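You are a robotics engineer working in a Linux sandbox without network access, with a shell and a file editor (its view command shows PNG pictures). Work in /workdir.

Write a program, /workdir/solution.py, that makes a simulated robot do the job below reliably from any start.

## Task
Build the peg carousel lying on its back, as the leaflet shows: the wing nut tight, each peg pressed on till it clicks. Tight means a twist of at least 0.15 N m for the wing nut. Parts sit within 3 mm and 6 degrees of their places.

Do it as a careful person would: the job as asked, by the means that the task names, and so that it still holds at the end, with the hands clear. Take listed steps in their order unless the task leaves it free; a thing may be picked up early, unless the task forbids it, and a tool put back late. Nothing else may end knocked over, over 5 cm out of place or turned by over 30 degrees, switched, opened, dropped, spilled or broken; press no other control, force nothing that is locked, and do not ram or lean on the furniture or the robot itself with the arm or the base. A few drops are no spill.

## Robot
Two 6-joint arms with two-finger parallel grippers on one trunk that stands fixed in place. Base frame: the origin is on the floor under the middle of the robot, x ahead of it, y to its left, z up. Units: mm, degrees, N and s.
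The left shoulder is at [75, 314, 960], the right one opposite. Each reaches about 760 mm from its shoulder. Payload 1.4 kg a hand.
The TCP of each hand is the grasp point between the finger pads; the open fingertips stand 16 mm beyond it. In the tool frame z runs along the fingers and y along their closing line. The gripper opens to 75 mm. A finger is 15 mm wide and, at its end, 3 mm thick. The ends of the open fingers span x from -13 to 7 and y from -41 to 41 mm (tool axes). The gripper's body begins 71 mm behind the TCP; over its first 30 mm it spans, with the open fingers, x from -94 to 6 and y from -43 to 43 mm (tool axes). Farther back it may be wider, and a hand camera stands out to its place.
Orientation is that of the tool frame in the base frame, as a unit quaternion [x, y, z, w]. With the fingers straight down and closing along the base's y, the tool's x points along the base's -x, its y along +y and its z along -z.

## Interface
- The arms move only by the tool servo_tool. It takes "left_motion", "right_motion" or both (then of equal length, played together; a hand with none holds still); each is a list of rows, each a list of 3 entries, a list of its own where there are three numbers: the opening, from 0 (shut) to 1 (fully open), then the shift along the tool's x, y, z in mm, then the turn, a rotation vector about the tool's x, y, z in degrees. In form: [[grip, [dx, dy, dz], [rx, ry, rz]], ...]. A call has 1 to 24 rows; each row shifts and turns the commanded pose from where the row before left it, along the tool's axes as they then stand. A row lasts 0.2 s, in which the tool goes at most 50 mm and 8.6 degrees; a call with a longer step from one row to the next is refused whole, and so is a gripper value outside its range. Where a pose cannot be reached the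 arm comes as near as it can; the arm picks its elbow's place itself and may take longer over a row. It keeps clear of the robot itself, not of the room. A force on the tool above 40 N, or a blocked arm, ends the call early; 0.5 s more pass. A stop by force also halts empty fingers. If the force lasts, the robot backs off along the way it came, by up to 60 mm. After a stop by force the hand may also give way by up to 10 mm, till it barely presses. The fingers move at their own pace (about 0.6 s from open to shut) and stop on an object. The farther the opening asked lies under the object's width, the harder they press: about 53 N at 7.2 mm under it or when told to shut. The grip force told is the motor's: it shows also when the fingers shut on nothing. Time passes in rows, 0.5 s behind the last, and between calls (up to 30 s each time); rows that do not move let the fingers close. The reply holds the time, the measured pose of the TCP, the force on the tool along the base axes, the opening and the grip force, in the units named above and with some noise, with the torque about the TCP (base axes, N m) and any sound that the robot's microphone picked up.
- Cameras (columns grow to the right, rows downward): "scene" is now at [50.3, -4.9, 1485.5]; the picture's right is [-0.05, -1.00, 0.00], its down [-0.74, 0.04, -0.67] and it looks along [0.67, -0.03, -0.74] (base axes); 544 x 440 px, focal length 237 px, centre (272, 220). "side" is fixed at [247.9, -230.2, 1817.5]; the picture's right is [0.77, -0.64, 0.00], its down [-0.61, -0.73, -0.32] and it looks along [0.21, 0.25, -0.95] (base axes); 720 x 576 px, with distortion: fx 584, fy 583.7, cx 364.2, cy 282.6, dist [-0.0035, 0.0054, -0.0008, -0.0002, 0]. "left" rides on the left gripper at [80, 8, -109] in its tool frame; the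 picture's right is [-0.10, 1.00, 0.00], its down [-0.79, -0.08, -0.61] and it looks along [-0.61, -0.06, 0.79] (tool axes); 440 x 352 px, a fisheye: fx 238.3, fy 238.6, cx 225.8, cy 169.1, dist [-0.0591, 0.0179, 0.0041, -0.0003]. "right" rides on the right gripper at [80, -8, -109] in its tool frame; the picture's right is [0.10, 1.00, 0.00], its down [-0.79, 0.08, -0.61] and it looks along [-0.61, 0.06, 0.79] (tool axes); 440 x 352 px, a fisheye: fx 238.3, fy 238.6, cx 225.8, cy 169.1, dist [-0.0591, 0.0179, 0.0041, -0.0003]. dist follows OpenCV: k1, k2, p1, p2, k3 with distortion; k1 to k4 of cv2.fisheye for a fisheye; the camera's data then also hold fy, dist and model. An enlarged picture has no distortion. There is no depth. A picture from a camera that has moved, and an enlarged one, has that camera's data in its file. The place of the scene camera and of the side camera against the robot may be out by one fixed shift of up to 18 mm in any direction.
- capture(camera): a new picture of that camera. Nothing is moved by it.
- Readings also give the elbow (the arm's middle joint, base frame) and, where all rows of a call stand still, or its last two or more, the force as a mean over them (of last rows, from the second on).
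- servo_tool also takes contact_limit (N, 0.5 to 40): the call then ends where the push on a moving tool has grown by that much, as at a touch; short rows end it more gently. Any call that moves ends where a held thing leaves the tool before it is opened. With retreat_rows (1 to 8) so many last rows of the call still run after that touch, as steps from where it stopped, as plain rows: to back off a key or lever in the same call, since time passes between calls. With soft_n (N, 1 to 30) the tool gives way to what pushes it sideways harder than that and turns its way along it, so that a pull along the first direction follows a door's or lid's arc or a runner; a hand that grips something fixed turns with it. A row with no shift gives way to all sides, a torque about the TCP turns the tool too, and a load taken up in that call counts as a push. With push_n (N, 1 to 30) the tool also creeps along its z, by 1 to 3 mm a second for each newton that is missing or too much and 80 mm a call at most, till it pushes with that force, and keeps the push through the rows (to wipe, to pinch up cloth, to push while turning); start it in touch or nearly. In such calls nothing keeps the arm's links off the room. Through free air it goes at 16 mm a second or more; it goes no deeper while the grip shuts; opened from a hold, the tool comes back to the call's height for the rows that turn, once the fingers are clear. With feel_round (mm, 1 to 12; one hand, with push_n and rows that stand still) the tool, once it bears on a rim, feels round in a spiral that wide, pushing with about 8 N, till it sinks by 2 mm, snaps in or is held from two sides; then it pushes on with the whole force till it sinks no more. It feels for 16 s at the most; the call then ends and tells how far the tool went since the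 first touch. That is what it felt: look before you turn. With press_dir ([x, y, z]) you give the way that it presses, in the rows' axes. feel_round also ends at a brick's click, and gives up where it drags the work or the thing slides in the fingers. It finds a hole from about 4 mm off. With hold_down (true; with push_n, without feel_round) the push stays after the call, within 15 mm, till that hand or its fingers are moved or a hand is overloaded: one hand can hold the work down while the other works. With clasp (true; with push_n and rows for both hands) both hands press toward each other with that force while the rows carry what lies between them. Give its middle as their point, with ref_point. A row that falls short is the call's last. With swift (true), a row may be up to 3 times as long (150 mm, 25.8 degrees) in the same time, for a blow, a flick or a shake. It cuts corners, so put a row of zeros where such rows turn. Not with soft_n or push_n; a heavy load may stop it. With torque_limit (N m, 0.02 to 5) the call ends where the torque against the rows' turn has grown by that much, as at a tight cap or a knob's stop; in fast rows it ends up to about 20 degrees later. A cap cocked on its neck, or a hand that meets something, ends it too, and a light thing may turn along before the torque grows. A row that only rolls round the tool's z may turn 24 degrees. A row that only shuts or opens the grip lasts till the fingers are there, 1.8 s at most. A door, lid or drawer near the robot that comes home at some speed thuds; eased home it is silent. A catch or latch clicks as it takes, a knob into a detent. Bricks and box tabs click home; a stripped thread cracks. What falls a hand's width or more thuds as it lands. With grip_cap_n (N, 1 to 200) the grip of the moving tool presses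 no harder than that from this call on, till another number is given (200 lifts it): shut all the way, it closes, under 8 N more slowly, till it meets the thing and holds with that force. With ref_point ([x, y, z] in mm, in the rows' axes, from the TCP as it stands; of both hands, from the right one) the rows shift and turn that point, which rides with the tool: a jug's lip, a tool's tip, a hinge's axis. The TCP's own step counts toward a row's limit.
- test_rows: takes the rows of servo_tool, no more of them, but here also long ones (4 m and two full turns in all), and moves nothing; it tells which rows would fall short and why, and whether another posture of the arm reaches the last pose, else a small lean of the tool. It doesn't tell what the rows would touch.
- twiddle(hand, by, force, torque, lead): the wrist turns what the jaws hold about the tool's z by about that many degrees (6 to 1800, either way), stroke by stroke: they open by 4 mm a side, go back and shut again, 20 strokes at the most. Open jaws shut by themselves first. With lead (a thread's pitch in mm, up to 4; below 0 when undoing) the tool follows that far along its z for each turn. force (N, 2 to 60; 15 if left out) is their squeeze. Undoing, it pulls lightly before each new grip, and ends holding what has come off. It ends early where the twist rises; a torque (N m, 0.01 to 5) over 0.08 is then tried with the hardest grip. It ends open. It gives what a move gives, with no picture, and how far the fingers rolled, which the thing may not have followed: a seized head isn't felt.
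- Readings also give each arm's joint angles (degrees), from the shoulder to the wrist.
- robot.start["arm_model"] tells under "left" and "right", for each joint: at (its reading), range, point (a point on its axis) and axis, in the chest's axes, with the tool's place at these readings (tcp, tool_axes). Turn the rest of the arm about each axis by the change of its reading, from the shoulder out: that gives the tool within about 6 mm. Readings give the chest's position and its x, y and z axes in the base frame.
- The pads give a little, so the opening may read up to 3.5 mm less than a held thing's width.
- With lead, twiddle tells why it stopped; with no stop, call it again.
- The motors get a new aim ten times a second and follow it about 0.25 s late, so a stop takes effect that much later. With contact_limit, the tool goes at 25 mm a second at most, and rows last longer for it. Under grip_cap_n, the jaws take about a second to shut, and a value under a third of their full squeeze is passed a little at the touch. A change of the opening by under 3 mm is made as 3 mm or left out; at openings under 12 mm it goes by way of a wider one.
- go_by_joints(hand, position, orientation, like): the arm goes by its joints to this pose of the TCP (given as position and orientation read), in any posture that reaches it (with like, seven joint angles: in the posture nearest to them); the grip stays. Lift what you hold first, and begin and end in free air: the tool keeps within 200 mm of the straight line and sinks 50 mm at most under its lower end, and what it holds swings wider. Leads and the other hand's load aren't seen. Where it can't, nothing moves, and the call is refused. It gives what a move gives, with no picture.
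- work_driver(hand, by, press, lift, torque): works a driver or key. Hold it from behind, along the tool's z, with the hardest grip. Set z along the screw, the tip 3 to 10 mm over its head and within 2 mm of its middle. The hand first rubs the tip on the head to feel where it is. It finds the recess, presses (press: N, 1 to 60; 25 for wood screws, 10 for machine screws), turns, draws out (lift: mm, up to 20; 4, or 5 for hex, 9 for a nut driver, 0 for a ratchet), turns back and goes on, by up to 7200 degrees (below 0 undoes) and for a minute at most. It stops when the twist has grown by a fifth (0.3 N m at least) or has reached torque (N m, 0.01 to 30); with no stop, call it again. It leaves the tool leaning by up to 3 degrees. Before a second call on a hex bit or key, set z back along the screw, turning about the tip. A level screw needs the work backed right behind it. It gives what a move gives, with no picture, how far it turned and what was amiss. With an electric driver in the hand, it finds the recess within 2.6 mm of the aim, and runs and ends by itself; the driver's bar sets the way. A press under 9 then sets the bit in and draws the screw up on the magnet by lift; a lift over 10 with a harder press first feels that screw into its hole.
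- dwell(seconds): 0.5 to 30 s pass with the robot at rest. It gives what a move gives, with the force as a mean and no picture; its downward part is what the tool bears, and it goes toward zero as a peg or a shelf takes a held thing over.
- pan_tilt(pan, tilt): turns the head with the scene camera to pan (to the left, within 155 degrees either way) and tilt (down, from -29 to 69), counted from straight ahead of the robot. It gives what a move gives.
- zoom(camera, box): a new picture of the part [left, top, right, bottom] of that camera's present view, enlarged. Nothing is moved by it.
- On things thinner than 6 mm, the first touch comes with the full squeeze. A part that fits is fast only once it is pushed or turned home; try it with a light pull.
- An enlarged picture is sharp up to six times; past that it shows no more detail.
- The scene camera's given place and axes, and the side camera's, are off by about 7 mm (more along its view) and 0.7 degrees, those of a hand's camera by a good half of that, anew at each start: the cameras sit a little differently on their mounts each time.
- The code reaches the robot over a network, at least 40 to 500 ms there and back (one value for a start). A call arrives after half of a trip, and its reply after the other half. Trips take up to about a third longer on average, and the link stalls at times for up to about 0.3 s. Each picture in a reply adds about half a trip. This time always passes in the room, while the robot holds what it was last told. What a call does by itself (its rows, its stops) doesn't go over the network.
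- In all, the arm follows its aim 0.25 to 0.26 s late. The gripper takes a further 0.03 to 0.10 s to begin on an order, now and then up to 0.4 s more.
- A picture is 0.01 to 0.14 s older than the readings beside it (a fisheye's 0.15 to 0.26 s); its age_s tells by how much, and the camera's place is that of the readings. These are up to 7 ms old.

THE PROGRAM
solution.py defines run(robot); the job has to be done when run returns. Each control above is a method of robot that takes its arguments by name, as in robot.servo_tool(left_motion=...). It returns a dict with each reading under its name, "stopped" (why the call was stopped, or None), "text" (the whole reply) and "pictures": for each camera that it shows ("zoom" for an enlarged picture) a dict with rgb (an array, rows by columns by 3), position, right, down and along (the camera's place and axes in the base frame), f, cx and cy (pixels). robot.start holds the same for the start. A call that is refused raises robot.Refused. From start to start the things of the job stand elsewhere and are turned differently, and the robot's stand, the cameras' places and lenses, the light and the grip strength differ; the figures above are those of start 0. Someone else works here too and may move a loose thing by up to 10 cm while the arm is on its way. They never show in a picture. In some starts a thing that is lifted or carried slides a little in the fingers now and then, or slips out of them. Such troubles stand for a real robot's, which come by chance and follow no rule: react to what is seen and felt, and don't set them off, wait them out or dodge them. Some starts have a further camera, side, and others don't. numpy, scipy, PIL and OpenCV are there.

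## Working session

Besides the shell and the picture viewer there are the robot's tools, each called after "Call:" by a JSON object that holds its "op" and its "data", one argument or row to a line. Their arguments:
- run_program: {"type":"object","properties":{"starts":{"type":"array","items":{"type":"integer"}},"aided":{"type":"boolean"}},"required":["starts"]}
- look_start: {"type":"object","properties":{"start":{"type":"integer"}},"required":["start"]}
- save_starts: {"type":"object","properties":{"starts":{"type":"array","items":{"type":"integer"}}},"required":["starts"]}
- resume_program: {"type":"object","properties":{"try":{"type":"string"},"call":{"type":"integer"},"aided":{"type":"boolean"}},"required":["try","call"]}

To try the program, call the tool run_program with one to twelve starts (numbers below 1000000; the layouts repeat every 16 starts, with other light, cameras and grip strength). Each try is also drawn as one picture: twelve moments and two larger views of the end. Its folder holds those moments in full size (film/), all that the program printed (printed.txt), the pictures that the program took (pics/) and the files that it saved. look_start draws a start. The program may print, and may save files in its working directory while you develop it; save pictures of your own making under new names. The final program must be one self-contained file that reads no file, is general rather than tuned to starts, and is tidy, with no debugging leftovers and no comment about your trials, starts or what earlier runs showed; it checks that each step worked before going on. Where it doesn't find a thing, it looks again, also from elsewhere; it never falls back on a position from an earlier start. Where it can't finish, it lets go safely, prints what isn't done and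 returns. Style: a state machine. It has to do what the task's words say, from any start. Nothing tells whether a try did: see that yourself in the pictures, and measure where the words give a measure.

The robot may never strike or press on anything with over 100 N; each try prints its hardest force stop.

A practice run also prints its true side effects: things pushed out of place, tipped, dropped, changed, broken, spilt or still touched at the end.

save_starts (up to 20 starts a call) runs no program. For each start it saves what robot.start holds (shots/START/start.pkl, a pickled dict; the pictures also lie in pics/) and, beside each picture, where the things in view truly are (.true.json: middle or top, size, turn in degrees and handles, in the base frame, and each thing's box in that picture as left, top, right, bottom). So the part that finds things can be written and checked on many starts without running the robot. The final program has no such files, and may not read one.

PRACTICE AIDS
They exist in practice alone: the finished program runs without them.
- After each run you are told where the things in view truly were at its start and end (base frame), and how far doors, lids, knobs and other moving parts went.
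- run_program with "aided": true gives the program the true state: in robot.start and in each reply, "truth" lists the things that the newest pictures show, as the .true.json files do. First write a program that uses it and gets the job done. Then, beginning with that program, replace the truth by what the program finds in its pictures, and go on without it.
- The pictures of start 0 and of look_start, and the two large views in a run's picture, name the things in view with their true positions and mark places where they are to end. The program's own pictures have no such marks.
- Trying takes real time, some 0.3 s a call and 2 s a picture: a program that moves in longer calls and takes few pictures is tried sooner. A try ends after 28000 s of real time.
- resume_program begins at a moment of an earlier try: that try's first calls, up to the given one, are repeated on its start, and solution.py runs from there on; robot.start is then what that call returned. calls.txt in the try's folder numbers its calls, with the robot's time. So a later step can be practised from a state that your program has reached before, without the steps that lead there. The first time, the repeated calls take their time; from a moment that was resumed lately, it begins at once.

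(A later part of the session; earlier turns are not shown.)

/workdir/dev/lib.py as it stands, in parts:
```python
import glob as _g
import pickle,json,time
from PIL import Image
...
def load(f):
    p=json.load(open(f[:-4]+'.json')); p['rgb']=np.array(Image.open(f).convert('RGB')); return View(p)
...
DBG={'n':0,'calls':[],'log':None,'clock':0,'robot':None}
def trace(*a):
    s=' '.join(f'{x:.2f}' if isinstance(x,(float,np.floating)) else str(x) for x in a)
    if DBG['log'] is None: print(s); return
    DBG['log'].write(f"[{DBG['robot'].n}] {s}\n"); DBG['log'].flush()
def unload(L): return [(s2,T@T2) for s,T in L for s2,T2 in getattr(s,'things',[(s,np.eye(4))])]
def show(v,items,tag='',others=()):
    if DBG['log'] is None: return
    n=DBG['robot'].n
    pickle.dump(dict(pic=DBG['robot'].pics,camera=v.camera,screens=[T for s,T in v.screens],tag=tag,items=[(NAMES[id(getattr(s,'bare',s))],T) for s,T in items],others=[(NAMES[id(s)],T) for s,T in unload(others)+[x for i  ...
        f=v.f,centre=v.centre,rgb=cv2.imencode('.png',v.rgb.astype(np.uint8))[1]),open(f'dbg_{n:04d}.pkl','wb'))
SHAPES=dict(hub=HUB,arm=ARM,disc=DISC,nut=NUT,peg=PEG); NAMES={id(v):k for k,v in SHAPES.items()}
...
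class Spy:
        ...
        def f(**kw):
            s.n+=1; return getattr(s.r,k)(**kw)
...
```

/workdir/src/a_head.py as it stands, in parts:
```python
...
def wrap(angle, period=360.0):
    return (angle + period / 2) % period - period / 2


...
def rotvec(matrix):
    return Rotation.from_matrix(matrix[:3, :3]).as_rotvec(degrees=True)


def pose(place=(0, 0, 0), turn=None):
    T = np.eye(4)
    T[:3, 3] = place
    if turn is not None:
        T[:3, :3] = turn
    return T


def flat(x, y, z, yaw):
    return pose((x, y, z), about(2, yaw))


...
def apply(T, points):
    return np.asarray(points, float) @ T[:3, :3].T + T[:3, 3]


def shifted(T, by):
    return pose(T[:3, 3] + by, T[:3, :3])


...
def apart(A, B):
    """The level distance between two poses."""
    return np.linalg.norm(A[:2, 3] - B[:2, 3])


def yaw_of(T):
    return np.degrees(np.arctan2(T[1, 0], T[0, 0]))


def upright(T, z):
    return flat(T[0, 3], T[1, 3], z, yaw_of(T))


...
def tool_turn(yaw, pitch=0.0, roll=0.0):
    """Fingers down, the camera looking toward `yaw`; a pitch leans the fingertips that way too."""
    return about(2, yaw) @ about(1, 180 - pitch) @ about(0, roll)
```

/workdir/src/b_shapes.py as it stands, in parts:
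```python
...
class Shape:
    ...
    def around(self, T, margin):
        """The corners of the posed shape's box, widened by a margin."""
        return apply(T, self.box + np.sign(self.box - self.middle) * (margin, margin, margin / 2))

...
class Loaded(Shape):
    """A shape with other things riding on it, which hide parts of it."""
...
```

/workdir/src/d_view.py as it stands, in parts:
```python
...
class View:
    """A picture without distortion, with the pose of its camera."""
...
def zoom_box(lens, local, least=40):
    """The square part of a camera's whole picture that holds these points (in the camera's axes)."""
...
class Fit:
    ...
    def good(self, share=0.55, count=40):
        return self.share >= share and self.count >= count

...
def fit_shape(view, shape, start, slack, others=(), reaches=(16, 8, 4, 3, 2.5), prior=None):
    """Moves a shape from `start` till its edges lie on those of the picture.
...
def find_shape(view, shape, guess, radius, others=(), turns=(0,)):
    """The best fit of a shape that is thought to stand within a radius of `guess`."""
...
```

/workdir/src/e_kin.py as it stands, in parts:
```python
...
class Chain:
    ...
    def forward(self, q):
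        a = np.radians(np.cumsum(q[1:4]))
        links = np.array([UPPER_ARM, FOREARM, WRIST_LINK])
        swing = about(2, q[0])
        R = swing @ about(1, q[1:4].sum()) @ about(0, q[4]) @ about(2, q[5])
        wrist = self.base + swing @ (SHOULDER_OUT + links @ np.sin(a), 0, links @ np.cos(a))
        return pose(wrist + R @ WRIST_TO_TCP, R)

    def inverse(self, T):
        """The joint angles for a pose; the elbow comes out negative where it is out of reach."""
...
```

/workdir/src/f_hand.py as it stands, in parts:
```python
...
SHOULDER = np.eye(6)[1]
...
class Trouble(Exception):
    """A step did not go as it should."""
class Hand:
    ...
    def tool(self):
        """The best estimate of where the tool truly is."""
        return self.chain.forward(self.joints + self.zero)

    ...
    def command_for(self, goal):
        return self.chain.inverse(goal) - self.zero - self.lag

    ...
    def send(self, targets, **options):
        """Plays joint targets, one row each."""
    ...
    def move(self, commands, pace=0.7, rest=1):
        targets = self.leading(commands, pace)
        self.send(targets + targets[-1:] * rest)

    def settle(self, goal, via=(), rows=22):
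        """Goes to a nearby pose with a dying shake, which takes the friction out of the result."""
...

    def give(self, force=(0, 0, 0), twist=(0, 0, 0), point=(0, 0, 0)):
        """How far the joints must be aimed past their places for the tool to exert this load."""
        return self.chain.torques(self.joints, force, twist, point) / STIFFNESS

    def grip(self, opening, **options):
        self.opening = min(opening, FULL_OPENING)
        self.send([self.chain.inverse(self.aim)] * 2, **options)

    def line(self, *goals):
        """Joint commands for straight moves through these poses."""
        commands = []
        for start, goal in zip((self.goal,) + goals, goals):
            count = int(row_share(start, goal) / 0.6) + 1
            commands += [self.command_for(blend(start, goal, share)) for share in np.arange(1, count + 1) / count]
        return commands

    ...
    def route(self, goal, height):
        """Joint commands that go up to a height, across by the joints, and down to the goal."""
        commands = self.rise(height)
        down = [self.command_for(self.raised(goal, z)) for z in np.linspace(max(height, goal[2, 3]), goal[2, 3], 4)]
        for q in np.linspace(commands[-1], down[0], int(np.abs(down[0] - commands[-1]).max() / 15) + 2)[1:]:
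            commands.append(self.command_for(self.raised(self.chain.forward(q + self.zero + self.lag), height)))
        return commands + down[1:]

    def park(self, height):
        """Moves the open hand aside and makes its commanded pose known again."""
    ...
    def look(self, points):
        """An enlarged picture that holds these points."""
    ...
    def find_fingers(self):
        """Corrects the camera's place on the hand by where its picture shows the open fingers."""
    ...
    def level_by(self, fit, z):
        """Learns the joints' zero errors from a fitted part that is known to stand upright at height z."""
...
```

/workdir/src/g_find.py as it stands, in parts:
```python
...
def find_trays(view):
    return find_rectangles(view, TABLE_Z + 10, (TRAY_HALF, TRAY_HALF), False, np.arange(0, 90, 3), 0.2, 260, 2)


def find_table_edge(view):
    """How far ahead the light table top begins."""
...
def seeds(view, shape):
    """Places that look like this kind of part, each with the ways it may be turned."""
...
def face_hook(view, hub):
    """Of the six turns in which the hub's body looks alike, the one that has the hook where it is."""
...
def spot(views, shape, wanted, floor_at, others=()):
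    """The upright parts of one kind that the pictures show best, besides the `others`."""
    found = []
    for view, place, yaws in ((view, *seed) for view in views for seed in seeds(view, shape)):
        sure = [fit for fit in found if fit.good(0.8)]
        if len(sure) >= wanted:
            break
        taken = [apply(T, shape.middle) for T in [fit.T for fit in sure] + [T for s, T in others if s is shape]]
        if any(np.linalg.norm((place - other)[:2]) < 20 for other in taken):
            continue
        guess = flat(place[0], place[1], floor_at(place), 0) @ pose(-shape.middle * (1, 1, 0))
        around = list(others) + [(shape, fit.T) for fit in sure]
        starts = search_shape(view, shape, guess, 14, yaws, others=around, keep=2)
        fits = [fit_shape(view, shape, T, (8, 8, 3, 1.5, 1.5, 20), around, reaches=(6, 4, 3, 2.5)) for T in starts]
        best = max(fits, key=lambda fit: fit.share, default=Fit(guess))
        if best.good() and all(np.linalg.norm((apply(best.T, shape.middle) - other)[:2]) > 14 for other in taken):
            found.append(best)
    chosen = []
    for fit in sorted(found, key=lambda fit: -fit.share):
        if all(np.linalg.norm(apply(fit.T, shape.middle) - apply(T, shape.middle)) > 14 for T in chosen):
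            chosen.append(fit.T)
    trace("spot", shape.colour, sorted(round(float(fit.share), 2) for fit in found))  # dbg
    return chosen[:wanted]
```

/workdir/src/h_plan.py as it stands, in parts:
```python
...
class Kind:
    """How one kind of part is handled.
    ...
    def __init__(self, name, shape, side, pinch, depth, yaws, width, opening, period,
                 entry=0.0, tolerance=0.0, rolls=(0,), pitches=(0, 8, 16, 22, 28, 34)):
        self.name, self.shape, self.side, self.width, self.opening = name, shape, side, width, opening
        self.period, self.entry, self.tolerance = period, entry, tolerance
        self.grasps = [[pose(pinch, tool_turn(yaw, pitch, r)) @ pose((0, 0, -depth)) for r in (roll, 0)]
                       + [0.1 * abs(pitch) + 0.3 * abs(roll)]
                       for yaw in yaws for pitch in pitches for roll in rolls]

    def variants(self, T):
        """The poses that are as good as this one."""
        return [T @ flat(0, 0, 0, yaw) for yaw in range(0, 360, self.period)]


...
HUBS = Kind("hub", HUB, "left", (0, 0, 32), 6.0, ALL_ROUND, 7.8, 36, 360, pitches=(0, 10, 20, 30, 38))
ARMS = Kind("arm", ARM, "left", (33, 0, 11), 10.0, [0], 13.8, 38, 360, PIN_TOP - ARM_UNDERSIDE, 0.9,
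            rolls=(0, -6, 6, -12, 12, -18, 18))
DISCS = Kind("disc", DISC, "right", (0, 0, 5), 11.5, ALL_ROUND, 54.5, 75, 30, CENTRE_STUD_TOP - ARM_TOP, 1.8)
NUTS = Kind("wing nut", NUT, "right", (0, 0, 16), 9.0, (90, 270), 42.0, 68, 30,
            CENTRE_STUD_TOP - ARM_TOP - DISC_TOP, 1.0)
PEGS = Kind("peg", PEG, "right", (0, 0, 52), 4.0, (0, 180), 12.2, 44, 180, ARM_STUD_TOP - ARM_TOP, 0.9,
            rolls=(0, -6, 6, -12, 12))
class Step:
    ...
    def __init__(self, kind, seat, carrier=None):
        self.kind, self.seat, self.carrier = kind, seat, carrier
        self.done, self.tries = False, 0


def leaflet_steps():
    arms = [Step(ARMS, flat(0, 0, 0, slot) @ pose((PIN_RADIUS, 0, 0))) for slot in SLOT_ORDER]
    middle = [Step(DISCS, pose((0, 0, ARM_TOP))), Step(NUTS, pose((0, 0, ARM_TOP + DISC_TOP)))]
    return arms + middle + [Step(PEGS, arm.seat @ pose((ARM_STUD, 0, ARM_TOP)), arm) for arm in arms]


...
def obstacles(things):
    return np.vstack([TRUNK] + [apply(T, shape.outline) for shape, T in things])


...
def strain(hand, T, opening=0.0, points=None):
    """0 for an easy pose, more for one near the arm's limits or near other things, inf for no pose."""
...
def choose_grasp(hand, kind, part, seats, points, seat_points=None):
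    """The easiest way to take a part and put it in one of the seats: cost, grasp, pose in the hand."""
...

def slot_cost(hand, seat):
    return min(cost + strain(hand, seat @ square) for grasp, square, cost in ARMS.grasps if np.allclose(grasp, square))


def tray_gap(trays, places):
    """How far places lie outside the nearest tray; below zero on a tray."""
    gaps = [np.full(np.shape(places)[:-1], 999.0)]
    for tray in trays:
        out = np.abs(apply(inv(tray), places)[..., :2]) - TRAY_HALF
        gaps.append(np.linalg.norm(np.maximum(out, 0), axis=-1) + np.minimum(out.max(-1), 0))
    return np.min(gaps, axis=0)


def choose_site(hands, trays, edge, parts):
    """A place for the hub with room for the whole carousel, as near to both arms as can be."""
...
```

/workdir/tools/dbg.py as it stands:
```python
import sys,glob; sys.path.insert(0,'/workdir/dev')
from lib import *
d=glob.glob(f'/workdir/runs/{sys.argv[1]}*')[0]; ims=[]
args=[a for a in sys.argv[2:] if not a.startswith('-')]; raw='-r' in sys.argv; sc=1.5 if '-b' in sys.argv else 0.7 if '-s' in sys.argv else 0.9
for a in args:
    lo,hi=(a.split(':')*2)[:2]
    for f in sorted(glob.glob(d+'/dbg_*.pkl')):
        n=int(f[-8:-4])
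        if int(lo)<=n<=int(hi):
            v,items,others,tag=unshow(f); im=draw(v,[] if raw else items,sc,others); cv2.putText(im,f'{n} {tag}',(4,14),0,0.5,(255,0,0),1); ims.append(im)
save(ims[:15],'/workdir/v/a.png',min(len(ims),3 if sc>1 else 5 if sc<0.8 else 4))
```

```bash
cd /workdir && cat > src/i_table.py <<'EOF'
# ---------------------------------------------------------------------------------------------
# What is known of the things on the table
# ---------------------------------------------------------------------------------------------
class Part:
    def __init__(self, kind, T):
        self.kind, self.T = kind, T


class Table:
    def __init__(self, robot):
        self.robot = robot
        self.steps = leaflet_steps()
        self.hub, self.loose, self.trays, self.edge = None, [], [], None
        self.scene_error = np.zeros(3)
        self.confirmed = set()

    def pending(self, kind=None):
        return [step for step in self.steps if not step.done and kind in (None, step.kind)]

    def riders(self, but=None):
        return [(step.kind.shape, step.place) for step in self.steps if step.done and step is not but]

    def carousel(self):
        return Loaded(HUB, self.riders())

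    def built(self, but=None):
        return [(HUB, self.hub)] + [(shape, self.hub @ T) for shape, T in self.riders(but)]

    def strewn(self, but=None):
        return [(part.kind.shape, part.T) for part in self.loose if part is not but]

    def floor_at(self, place):
        return TRAY_Z if tray_gap(self.trays, place) < 0 else TABLE_Z

    def pictures(self):
        """From the head: the whole table, then its middle, left and right."""
        self.robot.pan_tilt(pan=0, tilt=58)
        lens = self.robot.capture(camera="scene")["pictures"]["scene"]
        camera = shifted(View(lens).camera, self.scene_error)
        for area in (((120, 720), (-540, 540)), ((230, 690), (-210, 210)),
                     ((230, 690), (90, 500)), ((230, 690), (-500, -90))):
            corners = list(itertools.product(*area, (TABLE_Z, TABLE_Z + 60)))
            reply = self.robot.zoom(camera="scene", box=zoom_box(lens, apply(inv(camera), corners)))
            view = View(reply["pictures"]["zoom"])
            view.camera = shifted(view.camera, self.scene_error)
            yield view

    def survey(self):
        whole, middle, left, right = self.pictures()
        self.trays, self.edge = find_trays(whole), find_table_edge(whole)
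        self.hub = self.find_hub([middle, left, right])
        self.loose, self.confirmed = [], set()
        for kind in (PEGS, DISCS, NUTS, ARMS):
            views = [left, middle, right] if kind is ARMS else [right, middle, left]
            found = spot(views, kind.shape, len(self.pending(kind)), self.floor_at, self.built() + self.strewn())
            self.loose += [Part(kind, upright(T, self.floor_at(apply(T, kind.shape.middle)))) for T in found]
        for view in (middle, left, right):  # dbg
            show(view, self.built() + self.strewn(), "survey", index=True)  # dbg

    def find_hub(self, views):
        shape = HUB
        if self.riders():
            shape = Loaded(HUB, [(step.kind.shape, step.seat) for step in self.steps
                                 if step.kind is ARMS or step.done and step.kind is not PEGS])
        for view in views:
            for hub in spot([view], shape, 1, lambda place: TABLE_Z):
                hub = face_hook(view, hub)
                if hub is not None:
                    return upright(hub, TABLE_Z)
        raise Trouble("the hub is not to be seen")

    def correct(self, side, by):
        """Takes in how far a hand's camera has found a thing from where the head had seen it."""
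        by = by * (1, 1, 0)
        if not self.confirmed:
            self.scene_error = np.clip(self.scene_error + by, -25, 25)
            self.hub, self.edge = shifted(self.hub, by), self.edge + by[0]
            self.trays = [shifted(tray, by) for tray in self.trays]
        for part in self.loose:
            if not self.confirmed or (side not in self.confirmed and part.kind.side == side):
                part.T = shifted(part.T, by)
        self.confirmed.add(side)


EOF
cat > src/j_job.py <<'EOF'
# ---------------------------------------------------------------------------------------------
# The state machine: each state is a method that returns the next one
# ---------------------------------------------------------------------------------------------
MOST_TROUBLES = 12
HOVER = 6.5


def backed_off(T, by):
    return T @ pose((0, 0, -by))


class Job:
    def __init__(self, robot):
        self.robot, self.table = robot, Table(robot)
        self.hands = {side: Hand(robot, side) for side in ("left", "right")}
        self.hand = self.hands["left"]
        self.step = self.held = self.base = None
        self.troubles = self.shifts = 0

    def run(self, state=None):
        state = state or self.survey
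        while state:
            trace("STATE", state.__name__)  # dbg
            checkpoint(self, state)  # dbg
            try:
                state = state()
            except (Trouble, self.robot.Refused) as trouble:
                print(f"{state.__name__}: {trouble}")
                trace("TROUBLE", trouble)  # dbg
                self.troubles += 1
                state = self.recover if self.troubles < MOST_TROUBLES else None
        for step in self.table.pending():
            print(f"Not done: {step.kind.name}")

    # ----- helpers ---------------------------------------------------------------------------
    @property
    def height(self):
        """A height at which the hand in use, and what it holds, passes over everything."""
        return 850.0 if self.hand.side == "left" and self.table.pending(ARMS) else 905.0

    def use(self, hand):
        if hand is not self.hand:
            self.hand.park(self.height)
            self.hand = hand
        return hand

    def sight(self, shape, guess, radius, others=(), turns=(0,)):
        """Finds an upright thing with the camera of the hand in use."""
        view = self.hand.look(shape.around(guess, radius + 8))
        fit = find_shape(view, shape, guess, radius, others, turns)
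        show(view, [(shape, fit.T)], f"sight {fit.share:.2f}", others)  # dbg
        if not fit.good(0.5):
            raise Trouble("a part is not where it was seen before")
        T = upright(self.hand.level_by(fit, guess[2, 3]), guess[2, 3])
        trace("sight", fit.share, fit.count, "raw", (fit.T - guess)[:3, 3], "now", (T - guess)[:2, 3], wrap(yaw_of(T) - yaw_of(guess)), "zero", self.hand.zero)  # dbg
        return T

    def close_in(self, kind, grasp):
        """From just short of a grasp, goes in and grips."""
        hand = self.hand
        hand.move(hand.line(hand.displaced(grasp)), pace=0.12, rest=2)
        trace("grasp error", (inv(grasp) @ hand.tool)[:3, 3], rotvec(inv(grasp) @ hand.tool))  # dbg
        hand.grip(0)
        trace("width", hand.width)  # dbg
        if not -4.5 < hand.width - kind.width < 2.5:
            raise Trouble(f"the fingers have missed the {kind.name}")

    def let_go(self, opening, back=30.0):
        hand = self.hand
        hand.relax()
        hand.grip(opening)
        self.held = None
        hand.move(hand.line(shifted(hand.goal, back * UP)), pace=0.2, rest=2)

    # ----- states ----------------------------------------------------------------------------
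    def survey(self):
        for hand in self.hands.values():
            hand.park(905.0)
            if not hand.mount_known:
                hand.find_fingers()
        self.table.survey()
        return self.plan

    def plan(self):
        table = self.table
        if not table.pending():
            return self.inspect
        kind = table.pending()[0].kind
        options = table.pending(kind) if kind is PEGS else table.pending()[:1]
        costs = [seat_cost(self.hands[kind.side], kind, table.hub @ step.seat) for step in options]
        self.step = options[int(np.argmin(costs))]
        misplaced = kind is ARMS and apart(table.hub, pose(self.site())) > 25 and self.shifts < 4
        return self.shift_hub if misplaced or min(costs) > 6 else self.fetch

    def site(self):
        table = self.table
        return choose_site(self.hands.values(), table.trays, table.edge,
                           [place for shape, T in table.strewn() for place in apply(T, shape.box[::7])])

    def shift_hub(self):
        """Puts the hub where there is room, turned so that the next seats can be reached."""
        table = self.table
        self.shifts += 1
        kind = HUBS if table.pending(NUTS) else CAROUSELS
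        hand, grasp, target = choose_shift(self.hands, list(self.hands.values()), table, kind, self.site())
        self.use(hand).opening = kind.opening
        hand.move(hand.route(backed_off(table.hub @ grasp, 60), self.height), rest=2)
        hub = self.sight(table.carousel(), table.hub, 40, turns=(-6, 0, 6))
        table.correct("hub", hub[:3, 3] - table.hub[:3, 3])
        table.hub = hub
        hand, grasp, target = choose_shift(self.hands, [hand], table, kind, self.site())
        trace("shift", hand.side, table.hub[:2, 3], yaw_of(table.hub), "to", target[:2, 3], yaw_of(target), "grasp", rotvec(grasp @ pose(turn=tool_turn(0).T)))  # dbg
        hand.move(hand.line(backed_off(table.hub @ grasp, 40)))
        hand.reach(backed_off(table.hub @ grasp, 30), 4.0)
        table.hub = self.sight(table.carousel(), table.hub, 8)
        hand.reach(backed_off(table.hub @ grasp, 14), 1.5)
        self.close_in(kind, table.hub @ grasp)
        self.held = inv(hand.tool) @ table.hub
        grasp = inv(self.held)
        if table.riders():
            hand.move(sliding(hand, table.hub, target, grasp), pace=0.35, rest=2)
        else:
            hand.move(hand.route(shifted(target, 12 * UP) @ grasp, hand.tool[2, 3] + 45), pace=0.5)
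            hand.reach(shifted(target, 12 * UP) @ grasp, 4.0)
            hand.move(hand.line(hand.displaced(shifted(target, -5 * UP) @ grasp)), pace=0.08, rest=2)
        table.hub = upright(hand.tool @ self.held, TABLE_Z)
        self.let_go(kind.opening, 45)
        table.hub = self.sight(table.carousel(), table.hub, 16, turns=(-12, -6, 0, 6, 12))
        trace("hub off target", (inv(target) @ table.hub)[:2, 3], yaw_of(inv(target) @ table.hub))  # dbg
        return self.plan

    def fetch(self):
        """Takes a part for the step in hand and brings it over its seat."""
        table, kind = self.table, self.step.kind
        hand = self.use(self.hands[kind.side])
        seats = kind.variants(table.hub @ self.step.seat)

        def best_grasp(part):
            return choose_grasp(hand, kind, part.T, seats, obstacles(table.strewn(part) + table.built()),
                                obstacles(table.strewn(part) + [b for b in table.built() if b[0] is PEG]))

        parts = [part for part in table.loose if part.kind is kind]
        part = min(parts, key=lambda part: best_grasp(part)[0] + apart(part.T, table.hub) / 200, default=None)
        if part is None or best_grasp(part)[1] is None:
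            raise Trouble(f"no {kind.name} is to be had")
        hand.opening = kind.opening
        hand.move(hand.route(backed_off(part.T @ best_grasp(part)[1], 60), self.height), rest=2)
        seen = self.sight(kind.shape, part.T, 20 if table.confirmed else 36, turns=(-5, 0, 5))
        table.correct(hand.side, seen[:3, 3] - part.T[:3, 3])
        part.T = seen
        cost, grasp, held = best_grasp(part)
        trace("grasp", kind.name, part.T[:2, 3], cost, grasp is not None and rotvec(grasp @ pose(turn=tool_turn(0).T)))  # dbg
        if grasp is None:
            raise Trouble(f"the {kind.name} is out of reach")
        hand.reach(backed_off(part.T @ grasp, 24), 4.0, via=hand.line(backed_off(part.T @ grasp, 34)))
        part.T = self.sight(kind.shape, part.T, 4, table.strewn(part))
        hand.reach(backed_off(part.T @ grasp, 16), 2.0)
        self.close_in(kind, part.T @ grasp)
        table.loose.remove(part)
        self.held = held @ pose(((inv(hand.tool @ held) @ part.T)[:3, 3] * (1, 0, 1)))
        self.turn = min(kind.variants(pose()), key=lambda turn: strain(
            hand, table.hub @ self.step.seat @ turn @ inv(held), kind.width + 12, obstacles(table.strewn())))
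        over = shifted(table.hub @ self.step.seat @ self.turn, (kind.entry + 25) * UP)
        hand.move(hand.route(over @ inv(self.held), self.height), rest=2)
        self.base = table.hub @ self.step.carrier.place if self.step.carrier else table.hub
        self.measure(20)
        return self.align

    @property
    def seat(self):
        carrier = self.step.carrier
        return self.base @ (inv(carrier.seat) if carrier else pose()) @ self.step.seat @ self.turn

    def measure(self, radius=0):
        """Finds the held part and what it goes onto in one picture; gives its pose from the seat."""
        table, hand, kind, carrier = self.table, self.hand, self.step.kind, self.step.carrier
        base, others = (ARM, table.built(carrier)) if carrier else (table.carousel(), [])
        part = hand.tool @ self.held
        focus = base.around(self.base, radius) if base is not ARM else apply(self.base, base.box) 
        view = hand.look(np.vstack([focus, apply(part, kind.shape.box * (kind is not ARMS) + (0, 0, 1))]))
        held = fit_shape(view, kind.shape, part, kind.play, reaches=(12, 8, 5, 3, 2.5))
        fit = find_shape(view, base, self.base, radius, others + [(kind.shape, held.T)], (-4, 0, 4))
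        held = fit_shape(view, kind.shape, held.T, kind.play, others + [(base, fit.T)], (4, 3, 2.5), prior=part)
        show(view, [(base, fit.T), (kind.shape, held.T)], f"measure {fit.share:.2f} {held.share:.2f}", others)  # dbg
        if not (fit.good(0.45) and held.good(0.4, 25)):
            raise Trouble(f"the {kind.name} or its seat is not to be seen")
        self.held = inv(hand.tool) @ held.T
        self.base = hand.level_by(fit, TABLE_Z)
        table.hub = upright(self.base @ inv(carrier.place) if carrier else self.base, TABLE_Z)
        off = inv(self.seat) @ hand.tool @ self.held
        trace("measure", fit.share, fit.count, held.share, held.count, "held", self.held[:3, 3], "off", off[:3, 3], rotvec(off), "zero", hand.zero)  # dbg
        return off

    def landing(self, height):
        """The turn of the shoulder alone that brings the part to this height over its seat, and its pose then."""
        hand = self.hand
        turns = np.arange(-5, 8, 0.05)
        poses = [inv(self.seat) @ hand.chain.forward(hand.joints + hand.zero + turn * SHOULDER) @ self.held
                 for turn in turns]
        best = int(np.argmin([abs(T[2, 3] - height) for T in poses]))
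        return turns[best], poses[best]

    def align(self):
        """Hovers so that lowering the shoulder alone will put the part on its pin or stud."""
        hand, kind = self.hand, self.step.kind
        for attempt in range(7):
            entry = self.seat @ pose((0, 0, kind.entry - 1))
            joints = hand.chain.inverse(entry @ inv(self.held))
            lever = np.linalg.norm((entry[:3, 3] - hand.chain.base)[:2]) - SHOULDER_OUT
            hand.reach(hand.chain.forward(joints - SHOULDER * np.degrees((HOVER + 1) / lever)), 3.0)
            self.measure()
            off = self.landing(kind.entry - 1)[1]
            trace("landing", off[:2, 3], rotvec(off))  # dbg
            if np.linalg.norm(off[:2, 3]) < kind.tolerance * (1 + 0.15 * attempt) and np.abs(rotvec(off)).max() < 2.0:
                return self.insert
        raise Trouble(f"the {kind.name} will not line up")

    def insert(self):
        hand, kind = self.hand, self.step.kind
        turn, off = self.landing(kind.entry - 3)
        entered = hand.command + turn * SHOULDER
        start = hand.chain.forward(entered + hand.zero + hand.lag)
        down = [hand.command_for(shifted(start, -depth * UP)) for depth in np.linspace(0, off[2, 3] + 3, 4)]
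        hand.move(down, pace=0.05, rest=2)
        off = self.measure()
        trace("force", hand.force)  # dbg
        if off[2, 3] > 3:
            self.step.tries += 1
            if self.step.tries % 4 == 0:
                raise Trouble(f"the {kind.name} will not go down")
            hand.move(hand.line(hand.displaced(shifted(self.seat, (kind.entry + 12) * UP) @ inv(self.held))), 0.1)
            return self.align
        return self.release

    def release(self):
        kind = self.step.kind
        self.step.place = inv(self.table.hub) @ self.seat
        self.let_go(kind.width + 16)
        self.step.done = True
        return self.plan

    def inspect(self):
        return None

    def recover(self):
        return None


def run(robot):
    Job(robot).run()
EOF
python - <<'EOF'
p='/workdir/src/h_plan.py'; s=open(p).read()
s=s.replace('''entry=0.0, tolerance=0.0, rolls=(0,), pitches=(0, 8, 16, 22, 28, 34)):''','''entry=0.0, tolerance=0.0, play=(4, 1, 4, 1, 4, 1), rolls=(0,), pitches=(0, 8, 16, 22, 28, 34)):''')
s=s.replace("self.period, self.entry, self.tolerance = period, entry, tolerance","self.period, self.entry, self.tolerance, self.play = period, entry, tolerance, play")
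s=s.replace('''ARMS = Kind("arm"''','''CAROUSELS = None
ARMS = Kind("arm"''')
s=s.replace("self.kind, self.seat, self.carrier = kind, seat, carrier","self.kind, self.seat, self.place, self.carrier = kind, seat, seat, carrier")
a=s.index('def slot_cost'); b=s.index('def tray_gap')
s=s[:a]+'''def seat_cost(hand, kind, seat):
    """How hard it is for a hand to bring a part to this seat."""
    best = np.inf
    for grasp, square, cost in kind.grasps:
        if cost < best and np.array_equal(grasp, square):
            best = min(best, cost + strain(hand, seat @ square))
    return best


def choose_shift(hands, movers, table, kind, site):
    """Which hand takes the hub, how, and the pose it gives it so that the next seats are in reach."""
    steps = table.pending(table.pending()[0].kind)
    worker = hands[steps[0].kind.side]
    points = obstacles(table.strewn() + [thing for thing in table.built() if thing[0] is PEG])
    options = []
    for yaw in range(0, 360, 6):
        target = flat(*site, yaw)
        costs = [seat_cost(worker, step.kind, target @ step.seat) for step in steps[:4 if steps[0].kind is ARMS else 6]]
        turn = abs(wrap(yaw - yaw_of(table.hub)))
        options.append((np.minimum(costs, 12).sum() + 10 * (costs[0] > 5) + turn / (30 if table.riders() else 180), target))
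    best = (np.inf, None, None, None)
    for cost, target in sorted(options, key=lambda option: option[0]):
        for hand in movers:
            if cost < best[0]:
                extra, grasp, _ = choose_grasp(hand, kind, table.hub, [target], points)
                best = min(best, (cost + extra + (hand is not worker), hand, grasp, target), key=lambda option: option[0])
    if best[1] is None:
        raise Trouble("the hub is out of reach")
    return best[1:]


def sliding(hand, start, target, grasp):
    """Joint commands that slide and turn the gripped hub on the table, the way round that the wrist allows."""
    turn = wrap(yaw_of(target) - yaw_of(start))
    ways = [[flat(*(start + share * (target - start))[:3, 3], yaw_of(start) + share * by) @ grasp
             for share in np.linspace(0, 1, 20)] for by in (turn, turn - np.sign(turn) * 360)]
    way = max(ways, key=lambda way: min(map(hand.chain.margin, way)))
    return hand.line(*map(hand.displaced, way))


'''+s[b:]
open(p,'w').write(s)
p='/workdir/src/f_hand.py'; s=open(p).read()
s=s.replace('''    def give(self,''','''    def reach(self, goal, tolerance, via=()):
        """Settles at a nearby pose, again if need be."""
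        for _ in range(3):
            self.settle(goal, via)
            via = ()
            trace("  reach", (self.tool - goal)[:3, 3], "lag", self.lag)  # dbg
            if np.linalg.norm((self.tool - goal)[:3, 3]) < tolerance:
                break

    def displaced(self, T):
        """The goal that moves the joints by as much as lies between the tool and this pose."""
        return self.chain.forward(self.chain.inverse(T) - self.joints + self.command + self.lag)

    def relax(self):
        """Aims at where the joints are, so that the tool neither presses nor pulls."""
        self.command, self.lead = self.joints - self.lag, np.zeros(6)
        self.send([self.command])

    def give(self,''')
open(p,'w').write(s)
p='/workdir/src/g_find.py'; s=open(p).read()
s=s.replace("for seed in seeds(view, shape)):","for seed in seeds(view, getattr(shape, \"bare\", shape))):")
open(p,'w').write(s)
p='/workdir/dev/lib.py'; s=open(p).read()
s=s.replace("def show(v,items,tag='',others=()):","def show(v,items,tag='',others=(),index=False):")
s=s.replace("open(f'dbg_{n:04d}.pkl','wb'))","open(next(f for k in range(99) for f in [f'dbg_{n:04d}_{k}.pkl'] if not os.path.exists(f)),'wb'))")
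s=s.replace("import pickle,json,time","import pickle,json,time,os,sys,traceback")
s+='''
KINDS={k:v for k,v in globals().items() if isinstance(v,(Kind,Shape))}
class _P(pickle.Pickler):
    def persistent_id(s,o):
        if isinstance(o,Spy): return 'robot'
        for k,v in KINDS.items():
            if o is v: return k
        if isinstance(o,dict) and 'rgb' in o and 'dist' in o: return ('lens',{k:v for k,v in o.items() if k!='rgb'},o['rgb'].shape)
        if isinstance(o,dict) and 'pictures' in o: return ('reply',)
class _U(pickle.Unpickler):
    def persistent_load(s,k):
        if k=='robot': return DBG['robot']
        if isinstance(k,tuple): return dict(k[1],rgb=np.zeros(k[2],np.uint8)) if k[0]=='lens' else {}
        return KINDS[k]
def checkpoint(job,state):
    if DBG['log'] is None: return
    _P(open(f"ck_{DBG['robot'].n:04d}.pkl",'wb')).dump((job,state.__name__))
    pickle.dump(DBG['calls'],open('calls.pkl','wb'))
    stop=DBG.get('stop')
    if stop and stop(job,state.__name__): raise SystemExit
def dev_run(robot,resume=None,stop=None,state=None,fix=None):
    DBG['stop']=stop; DBG['log']=open('log.txt','w'); t=time.time()
    if resume:
        DBG['robot']=spy=Spy.__new__(Spy); spy.r=robot; spy.pics=0; spy.Refused=robot.Refused; spy.start=robot.start; spy.n=resume[1]
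        job,name=_U(open(_g.glob(f'/workdir/runs/{resume[0]}*/ck_{resume[1]:04d}.pkl')[0],'rb')).load()
    else:
        DBG['robot']=Spy(robot); job=Job(DBG['robot']); name='survey'
    try:
        if fix: fix(job)
        job.run(getattr(job,state or name))
    except SystemExit: pass
    except Exception: traceback.print_exc(limit=-3)
    finally:
        pickle.dump(DBG['calls'],open('calls.pkl','wb')); print('real %.0f s, cpu %.0f s'%(time.time()-t,time.process_time()))
'''
open(p,'w').write(s)
p='/workdir/tools/dbg.py'; s=open(p).read()
s=s.replace("n=int(f[-8:-4])","n=int(f.split('dbg_')[1][:4])")
open(p,'w').write(s)
EOF
cat > solution.py <<'EOF'
import sys; sys.path.insert(0,'/workdir/dev')
from lib import *
def run(robot):
    dev_run(robot,stop=lambda job,s: s=='plan' and sum(x.done for x in job.table.steps)>=2)
EOF
python -c "
import sys; sys.path.insert(0,'/workdir/dev')
from lib import *"
```

```text
(no output)
```

Call:
{"op": "run_program", "data": {
  "starts": [1],
  "aided": true
}}

```text
start 1: the program ran to its end; ended at 270 s after 106 calls; force stops 0; side effects: none; picture: runs/015_start1/film.png
truly, at the start (base frame, mm): carousel hub middle [491.0, -51.0, 761.0], turned -141.0 degrees; carousel arm middle [372.0, 279.0, 758.0], turned -100.0 degrees; carousel arm middle [414.0, 272.0, 758.0], turned -100.0 degrees; carousel arm middle [456.0, 264.0, 758.0], turned -100.0 degrees; carousel arm middle [499.0, 257.0, 758.0], turned -100.0 degrees; carousel arm middle [541.0, 250.0, 758.0], turned -100.0 degrees; carousel arm middle [583.0, 243.0, 758.0], turned -100.0 degrees; locking disc middle [550.0, -270.0, 749.0], turned -90.0 degrees; swivel peg middle [390.0, -245.0, 781.0], turned -90.0 degrees; swivel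 peg middle [390.0, -320.0, 781.0], turned -90.0 degrees; swivel peg middle [390.0, -395.0, 781.0], turned -90.0 degrees; swivel peg middle [460.0, -245.0, 781.0], turned -90.0 degrees; swivel peg middle [460.0, -320.0, 781.0], turned -90.0 degrees; swivel peg middle [460.0, -395.0, 781.0], turned -90.0 degrees; wing nut middle [550.0, -375.0, 755.0], turned -90.0 degrees; peg tray middle [475.0, -320.0, 746.0], turned -90.0 degrees
truly, at the end (base frame, mm): carousel hub middle [421.0, 18.0, 761.0], turned -57.0 degrees; carousel arm middle [372.0, 279.0, 758.0], turned -100.0 degrees; carousel arm middle [421.0, 60.0, 754.0], turned 64.0 degrees; carousel arm middle [459.0, 0.0, 754.0], turned 1.0 degrees; carousel arm middle [499.0, 257.0, 758.0], turned -100.0 degrees; carousel arm middle [541.0, 250.0, 758.0], turned -100.0 degrees; carousel arm middle [583.0, 243.0, 758.0], turned -100.0 degrees; locking disc middle [550.0, -270.0, 749.0], turned -90.0 degrees; swivel peg middle [390.0, -245.0, 781.0], turned -90.0 degrees; swivel peg middle [390.0, -320.0, 781.0], turned -90.0 degrees; swivel peg middle [390.0, -395.0, 781.0], turned -90.0 degrees; swivel peg middle [460.0, -245.0, 781.0], turned -90.0 degrees; swivel peg middle [460.0, -320.0, 781.0], turned -90.0 degrees; swivel peg middle [460.0, -395.0, 781.0], turned -90.0 degrees; wing nut middle [550.0, -375.0, 755.0], turned -90.0 degrees; arm tray middle [477.0, 261.0, 746.0], turned -100.0 degrees
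real 173 s, cpu 11 s
```

```bash
cd /workdir && cut -c1-190 runs/015_start1/log.txt | head -150; python tools/dbg.py 015 20:70 -s
```

```text
[0] STATE survey
[3] mount [  76.9   12.  -105.6] 0.98
[6] mount [  75.9   -4.3 -108.3] 0.99
[12] spot 1 [0.9]
[12] spot 2 [0.88, 0.89, 0.91, 0.91, 0.97, 0.97]
[12] spot 3 []
[12] spot 1 [0.93]
[12] spot 4 [0.95, 0.95, 0.95, 0.95, 0.96, 0.97]
[12] STATE plan
[12] STATE shift_hub
[15] sight 0.68 801 raw [ 3.5 18.4  3. ] now [-8.4 11.7] 2.51 zero [-0.   0.   0.5  1.7  0.   0. ]
[15] shift right [458.5 -18. ] -78.77 to [377.6  -4. ] 6.00 grasp [ 0.  0. 15.]
[17]   reach [-0.4  0.5  0.8] lag [ 0.   0.1 -0.2  0.3 -0.1  0.2]
[18] sight 0.62 1017 raw [-1.   0.2  0.4] now [-5.  -2.3] 0.20 zero [-0.  -0.   0.7  2.5  0.   0. ]
[19]   reach [-1.5 -2.  -4.9] lag [-0.1  0.4 -0.1  0.3 -0.1  0.2]
[20]   reach [ 0.4 -0.7 -3.7] lag [-0.1  0.6  0.  -0.   0.   0.3]
[21]   reach [-2.3 -2.3 -2.5] lag [-0.1  0.7  0.1  0.2  0.1  0.3]
[22] grasp error [ 1.1  1.5 -1.8] [-0.5 -0.  -0.2]
[23] width 6.70
[26]   reach [ 0.4  0.6 -0.3] lag [-0.1  0.7  0.2  0.   0.   0.3]
[31] sight 0.67 957 raw [-1.4  1.2  2. ] now [-2.4 -0.1] -0.25 zero [-0.   0.1  0.9  2.4  0.1 -0. ]
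[31] hub off target [-1.2  1. ] -0.21
[31] STATE plan
[31] STATE fetch
[37] sight 0.91 256 raw [14.8 -3.9  0.6] now [ 14.6 -11.5] -0.74 zero [ 0.  -0.3 -0.1  0.2  1.8  0. ]
[37] grasp arm [426.4 309.9] 0.22 [0. 0. 0.]
[39]   reach [-2.1  0.1  1. ] lag [-0.  -0.2  0.1  0.2  0.   0. ]
[40] sight 0.78 323 raw [-0.1  1.8  2. ] now [ 0.5 -0.3] 0.15 zero [ 0.  -0.1 -0.3  0.1  2.3 -0. ]
[41]   reach [-0.6 -0.8 -0.8] lag [-0.  -0.1  0.2  0.2  0.2  0.1]
[42] grasp error [ 1.  -2.   3.4] [ 0.2  0.3 -0.2]
[43] width 13.20
[47] measure 0.89 848 0.88 136 held [32.   0.1 18.3] off [ 7.1 12.8 30.2] [ 1.8 -0.9  3.3] zero [-0.   0.3 -0.4  0.9  2.   0. ]
[47] STATE align
[48]   reach [2.8 0.5 0.8] lag [ 0.  -0.1 -0.   0.3 -0.1 -0.2]
[49] measure 0.86 891 0.80 147 held [31.6 -0.1 18.8] off [ 1.5 -6.1 17.5] [-1.2 -0.9  2.4] zero [-0.   0.5 -0.6  1.   1.9  0. ]
[49] landing [ 1.7 -2.7] [-0.3 -1.   2.3]
[50]   reach [-0.3  1.1 -1.8] lag [ 0.  -0.1  0.2  0.  -0.2 -0.3]
[51] measure 0.88 871 0.85 131 held [31.8  0.2 17.3] off [-1.  -2.2 17.8] [-0.8 -1.8  0.1] zero [-0.   0.5 -0.6  1.1  1.9  0. ]
[51] landing [-0.9  1.4] [ 0.2 -1.8  0.1]
[52]   reach [-2.1  0.1 -1.7] lag [-0.1 -0.1  0.4 -0.  -0.2 -0.4]
[53] measure 0.88 866 0.87 149 held [31.6 -0.  18.9] off [-1.3 -1.6 14.4] [-0.9  1.6 -0.5] zero [-0.   0.5 -0.6  1.2  1.8  0. ]
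[53] landing [-1.2  0.2] [-0.4  1.5 -0.5]
[54]   reach [ 0.8  0.6 -2.5] lag [ 0.1  0.1  0.4 -0.3  0.  -0. ]
[55] measure 0.87 867 0.87 132 held [31.8  0.1 17.5] off [ 2.2 -4.6 17.2] [-1.2 -0.8  0.3] zero [-0.   0.5 -0.6  1.2  1.8  0. ]
[55] landing [ 2.3 -1.3] [-0.3 -0.8  0.3]
[56]   reach [1.  0.4 0.4] lag [ 0.1  0.1  0.3 -0.2 -0.1 -0.2]
[57] measure 0.88 856 0.88 130 held [31.8  0.2 17.2] off [ 0.6 -4.1 18.5] [-0.9 -0.8  0.3] zero [-0.   0.5 -0.6  1.2  1.8  0. ]
[57] landing [ 0.8 -0.3] [ 0.2 -0.8  0.3]
[57] STATE insert
[59] measure 0.89 900 0.95 143 held [31.6 -0.  19. ] off [0.2 0.3 0.6] [0.1 1.  0. ] zero [-0.   0.3 -0.3  1.   1.8  0.1]
[59] force [ 1.  -0.4  5.5]
[59] STATE release
[62] STATE plan
[62] STATE fetch
[65] sight 0.94 324 raw [-4.9  3.1 -1.5] now [-1.4  2. ] -0.47 zero [ 0.   0.3 -0.9  1.2  2.   0.1]
[65] grasp arm [467.2 304.4] 0.80 [ 0. -8.  0.]
[67]   reach [0.  0.3 2.5] lag [ 0.2 -0.1  0.4 -0.1 -0.1 -0. ]
[68] sight 0.88 322 raw [1.5 0.7 4. ] now [-0.2 -0.6] -0.21 zero [-0.   0.4 -1.   1.5  2.3  0.1]
[69]   reach [-2.3  0.1 -1. ] lag [ 0.2 -0.3  0.7 -0.3  0.1  0.1]
[70]   reach [ 1.  -0.6 -0. ] lag [ 0.2 -0.2  0.7 -0.4  0.1  0.1]
[71] grasp error [ 0.2 -1.8  1.7] [ 0.2  0.  -0.4]
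[72] width 13.00
[75] measure 0.73 777 0.62 169 held [31.7  0.2 15.1] off [-1.9 -1.4 31.1] [ 1.  -1.4 -0.1] zero [-0.   0.8 -1.1  1.5  2.1  0.2]
[75] STATE align
[76]   reach [-1.  -1.   2.4] lag [ 0.  -0.5  0.9 -0.3 -0.1 -0.2]
[77] measure 0.72 875 0.79 118 held [31.7  0.1 15. ] off [ 1.1 -5.1 19.7] [-0.9 -1.2  2. ] zero [-0.   0.9 -1.2  1.6  2.   0.3]
[77] landing [-2.1 -2.4] [-0.1 -0.4  2. ]
[78]   reach [-0.2 -0.5 -1.2] lag [-0.  -0.6  1.1 -0.7 -0.2 -0.3]
[79] measure 0.74 860 0.69 134 held [31.5 -0.  16.2] off [ 3.3 -2.9 15.8] [-0.6  0.  -0.6] zero [-0.   0.9 -1.2  1.6  1.9  0.3]
[79] landing [ 1.4 -1.4] [-0.2  0.5 -0.6]
[80]   reach [-2.4  1.5 -8.2] lag [ 0.  -0.2  0.8 -0.3  0.1 -0.1]
[81]   reach [-1.3  1.4 -5.5] lag [ 0.1  0.2  0.7 -0.3  0.1 -0. ]
[82]   reach [ 0.5  0.2 -1.1] lag [ 0.1  0.3  0.5 -0.2  0.  -0.1]
[83] measure 0.76 872 0.76 134 held [31.7 -0.  16.3] off [ 3.7 -0.8 16.6] [-0.4 -0.1  0.8] zero [-0.   0.9 -1.2  1.6  1.9  0.3]
[83] landing [1.6 0.9] [0.1 0.5 0.8]
[84]   reach [-1.   0.8 -1.9] lag [ 0.1  0.4  0.6 -0.1  0.1 -0.3]
[85] measure 0.77 860 0.67 126 held [31.6 -0.  16.5] off [ 2.  -1.1 16.1] [-0.4 -0.7 -0.8] zero [-0.   0.9 -1.2  1.6  1.9  0.3]
[85] landing [0.  0.5] [-0.  -0.1 -0.8]
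[85] STATE insert
[87] measure 0.76 854 0.53 174 held [31.6  0.1 15.6] off [ 2.5 -1.6 12.6] [-0.6 -1.9 -1.1] zero [-0.   0.7 -1.   1.6  1.9  0.3]
[87] force [-1.2  1.9  3.5]
[88] STATE align
[89]   reach [-0.9  1.  -1.7] lag [ 0.1  0.5  0.7 -0.2  0.1 -0.2]
[90] measure 0.75 862 0.70 116 held [31.7 -0.  16.1] off [-1.4 -0.9 13.5] [-0.3  0.4 -0.5] zero [-0.   0.8 -0.9  1.6  1.8  0.3]
[90] landing [-2.4 -0.1] [-0.1  0.7 -0.5]
[91]   reach [-0.1 -1.7 -0.8] lag [ 0.1  0.8  0.3  0.2  0.2 -0.1]
[92] measure 0.73 867 0.77 122 held [31.4  0.  16.7] off [ 2.9 -3.5 16.9] [-0.5 -0.5 -0.8] zero [-0.   0.8 -0.9  1.5  1.8  0.3]
[92] landing [ 0.7 -1.7] [-0.   0.1 -0.8]
[93]   reach [ 0.7 -1.6  0.8] lag [-0.   0.8  0.2  0.1  0.1 -0.1]
[94] measure 0.74 871 0.75 118 held [31.4  0.  16.5] off [ 3.5 -3.6 19.3] [-0.8 -1.2 -0.1] zero [-0.   0.8 -0.9  1.5  1.8  0.3]
[94] landing [ 0.4 -1.1] [-0.1 -0.3 -0.1]
[95]   reach [ 2.2 -1.3  3.9] lag [-0.1  0.5  0.3 -0.1 -0.  -0.2]
[96]   reach [ 1.7 -1.2  4.5] lag [-0.1  0.1  0.4 -0.2 -0.1 -0.2]
[97]   reach [ 1.3 -0.8  3.2] lag [-0.  -0.1  0.4 -0.2 -0.  -0.3]
[98] measure 0.75 880 0.84 115 held [31.7  0.1 15.2] off [ 4.  -3.1 22.8] [-1.  -2.1  2.8] zero [-0.   0.8 -0.9  1.5  1.8  0.3]
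[98] landing [-0.3  0.3] [ 0.  -0.9  2.8]
[99]   reach [ 2.1 -1.1  4.5] lag [-0.  -0.3  0.1 -0.1 -0.2 -0.4]
[100]   reach [-1.1  0.2 -2.2] lag [-0.1 -0.1  0.1 -0.1 -0.1 -0.2]
[101] measure 0.76 837 0.82 121 held [31.8  0.1 15.1] off [ 1.9 -1.4 16.1] [-0.5 -0.5 -0.1] zero [-0.   0.8 -0.9  1.5  1.8  0.3]
[101] landing [-0.1  0.2] [-0.   0.  -0.1]
[101] STATE insert
[103] measure 0.79 834 0.67 168 held [31.6  0.1 15.7] off [-0.5  0.3  2.4] [ 0.   0.5 -2.2] zero [-0.   0.6 -0.7  1.5  1.8  0.3]
[103] force [-4.6  2.7  4.3]
[103] STATE release
[106] STATE plan
```

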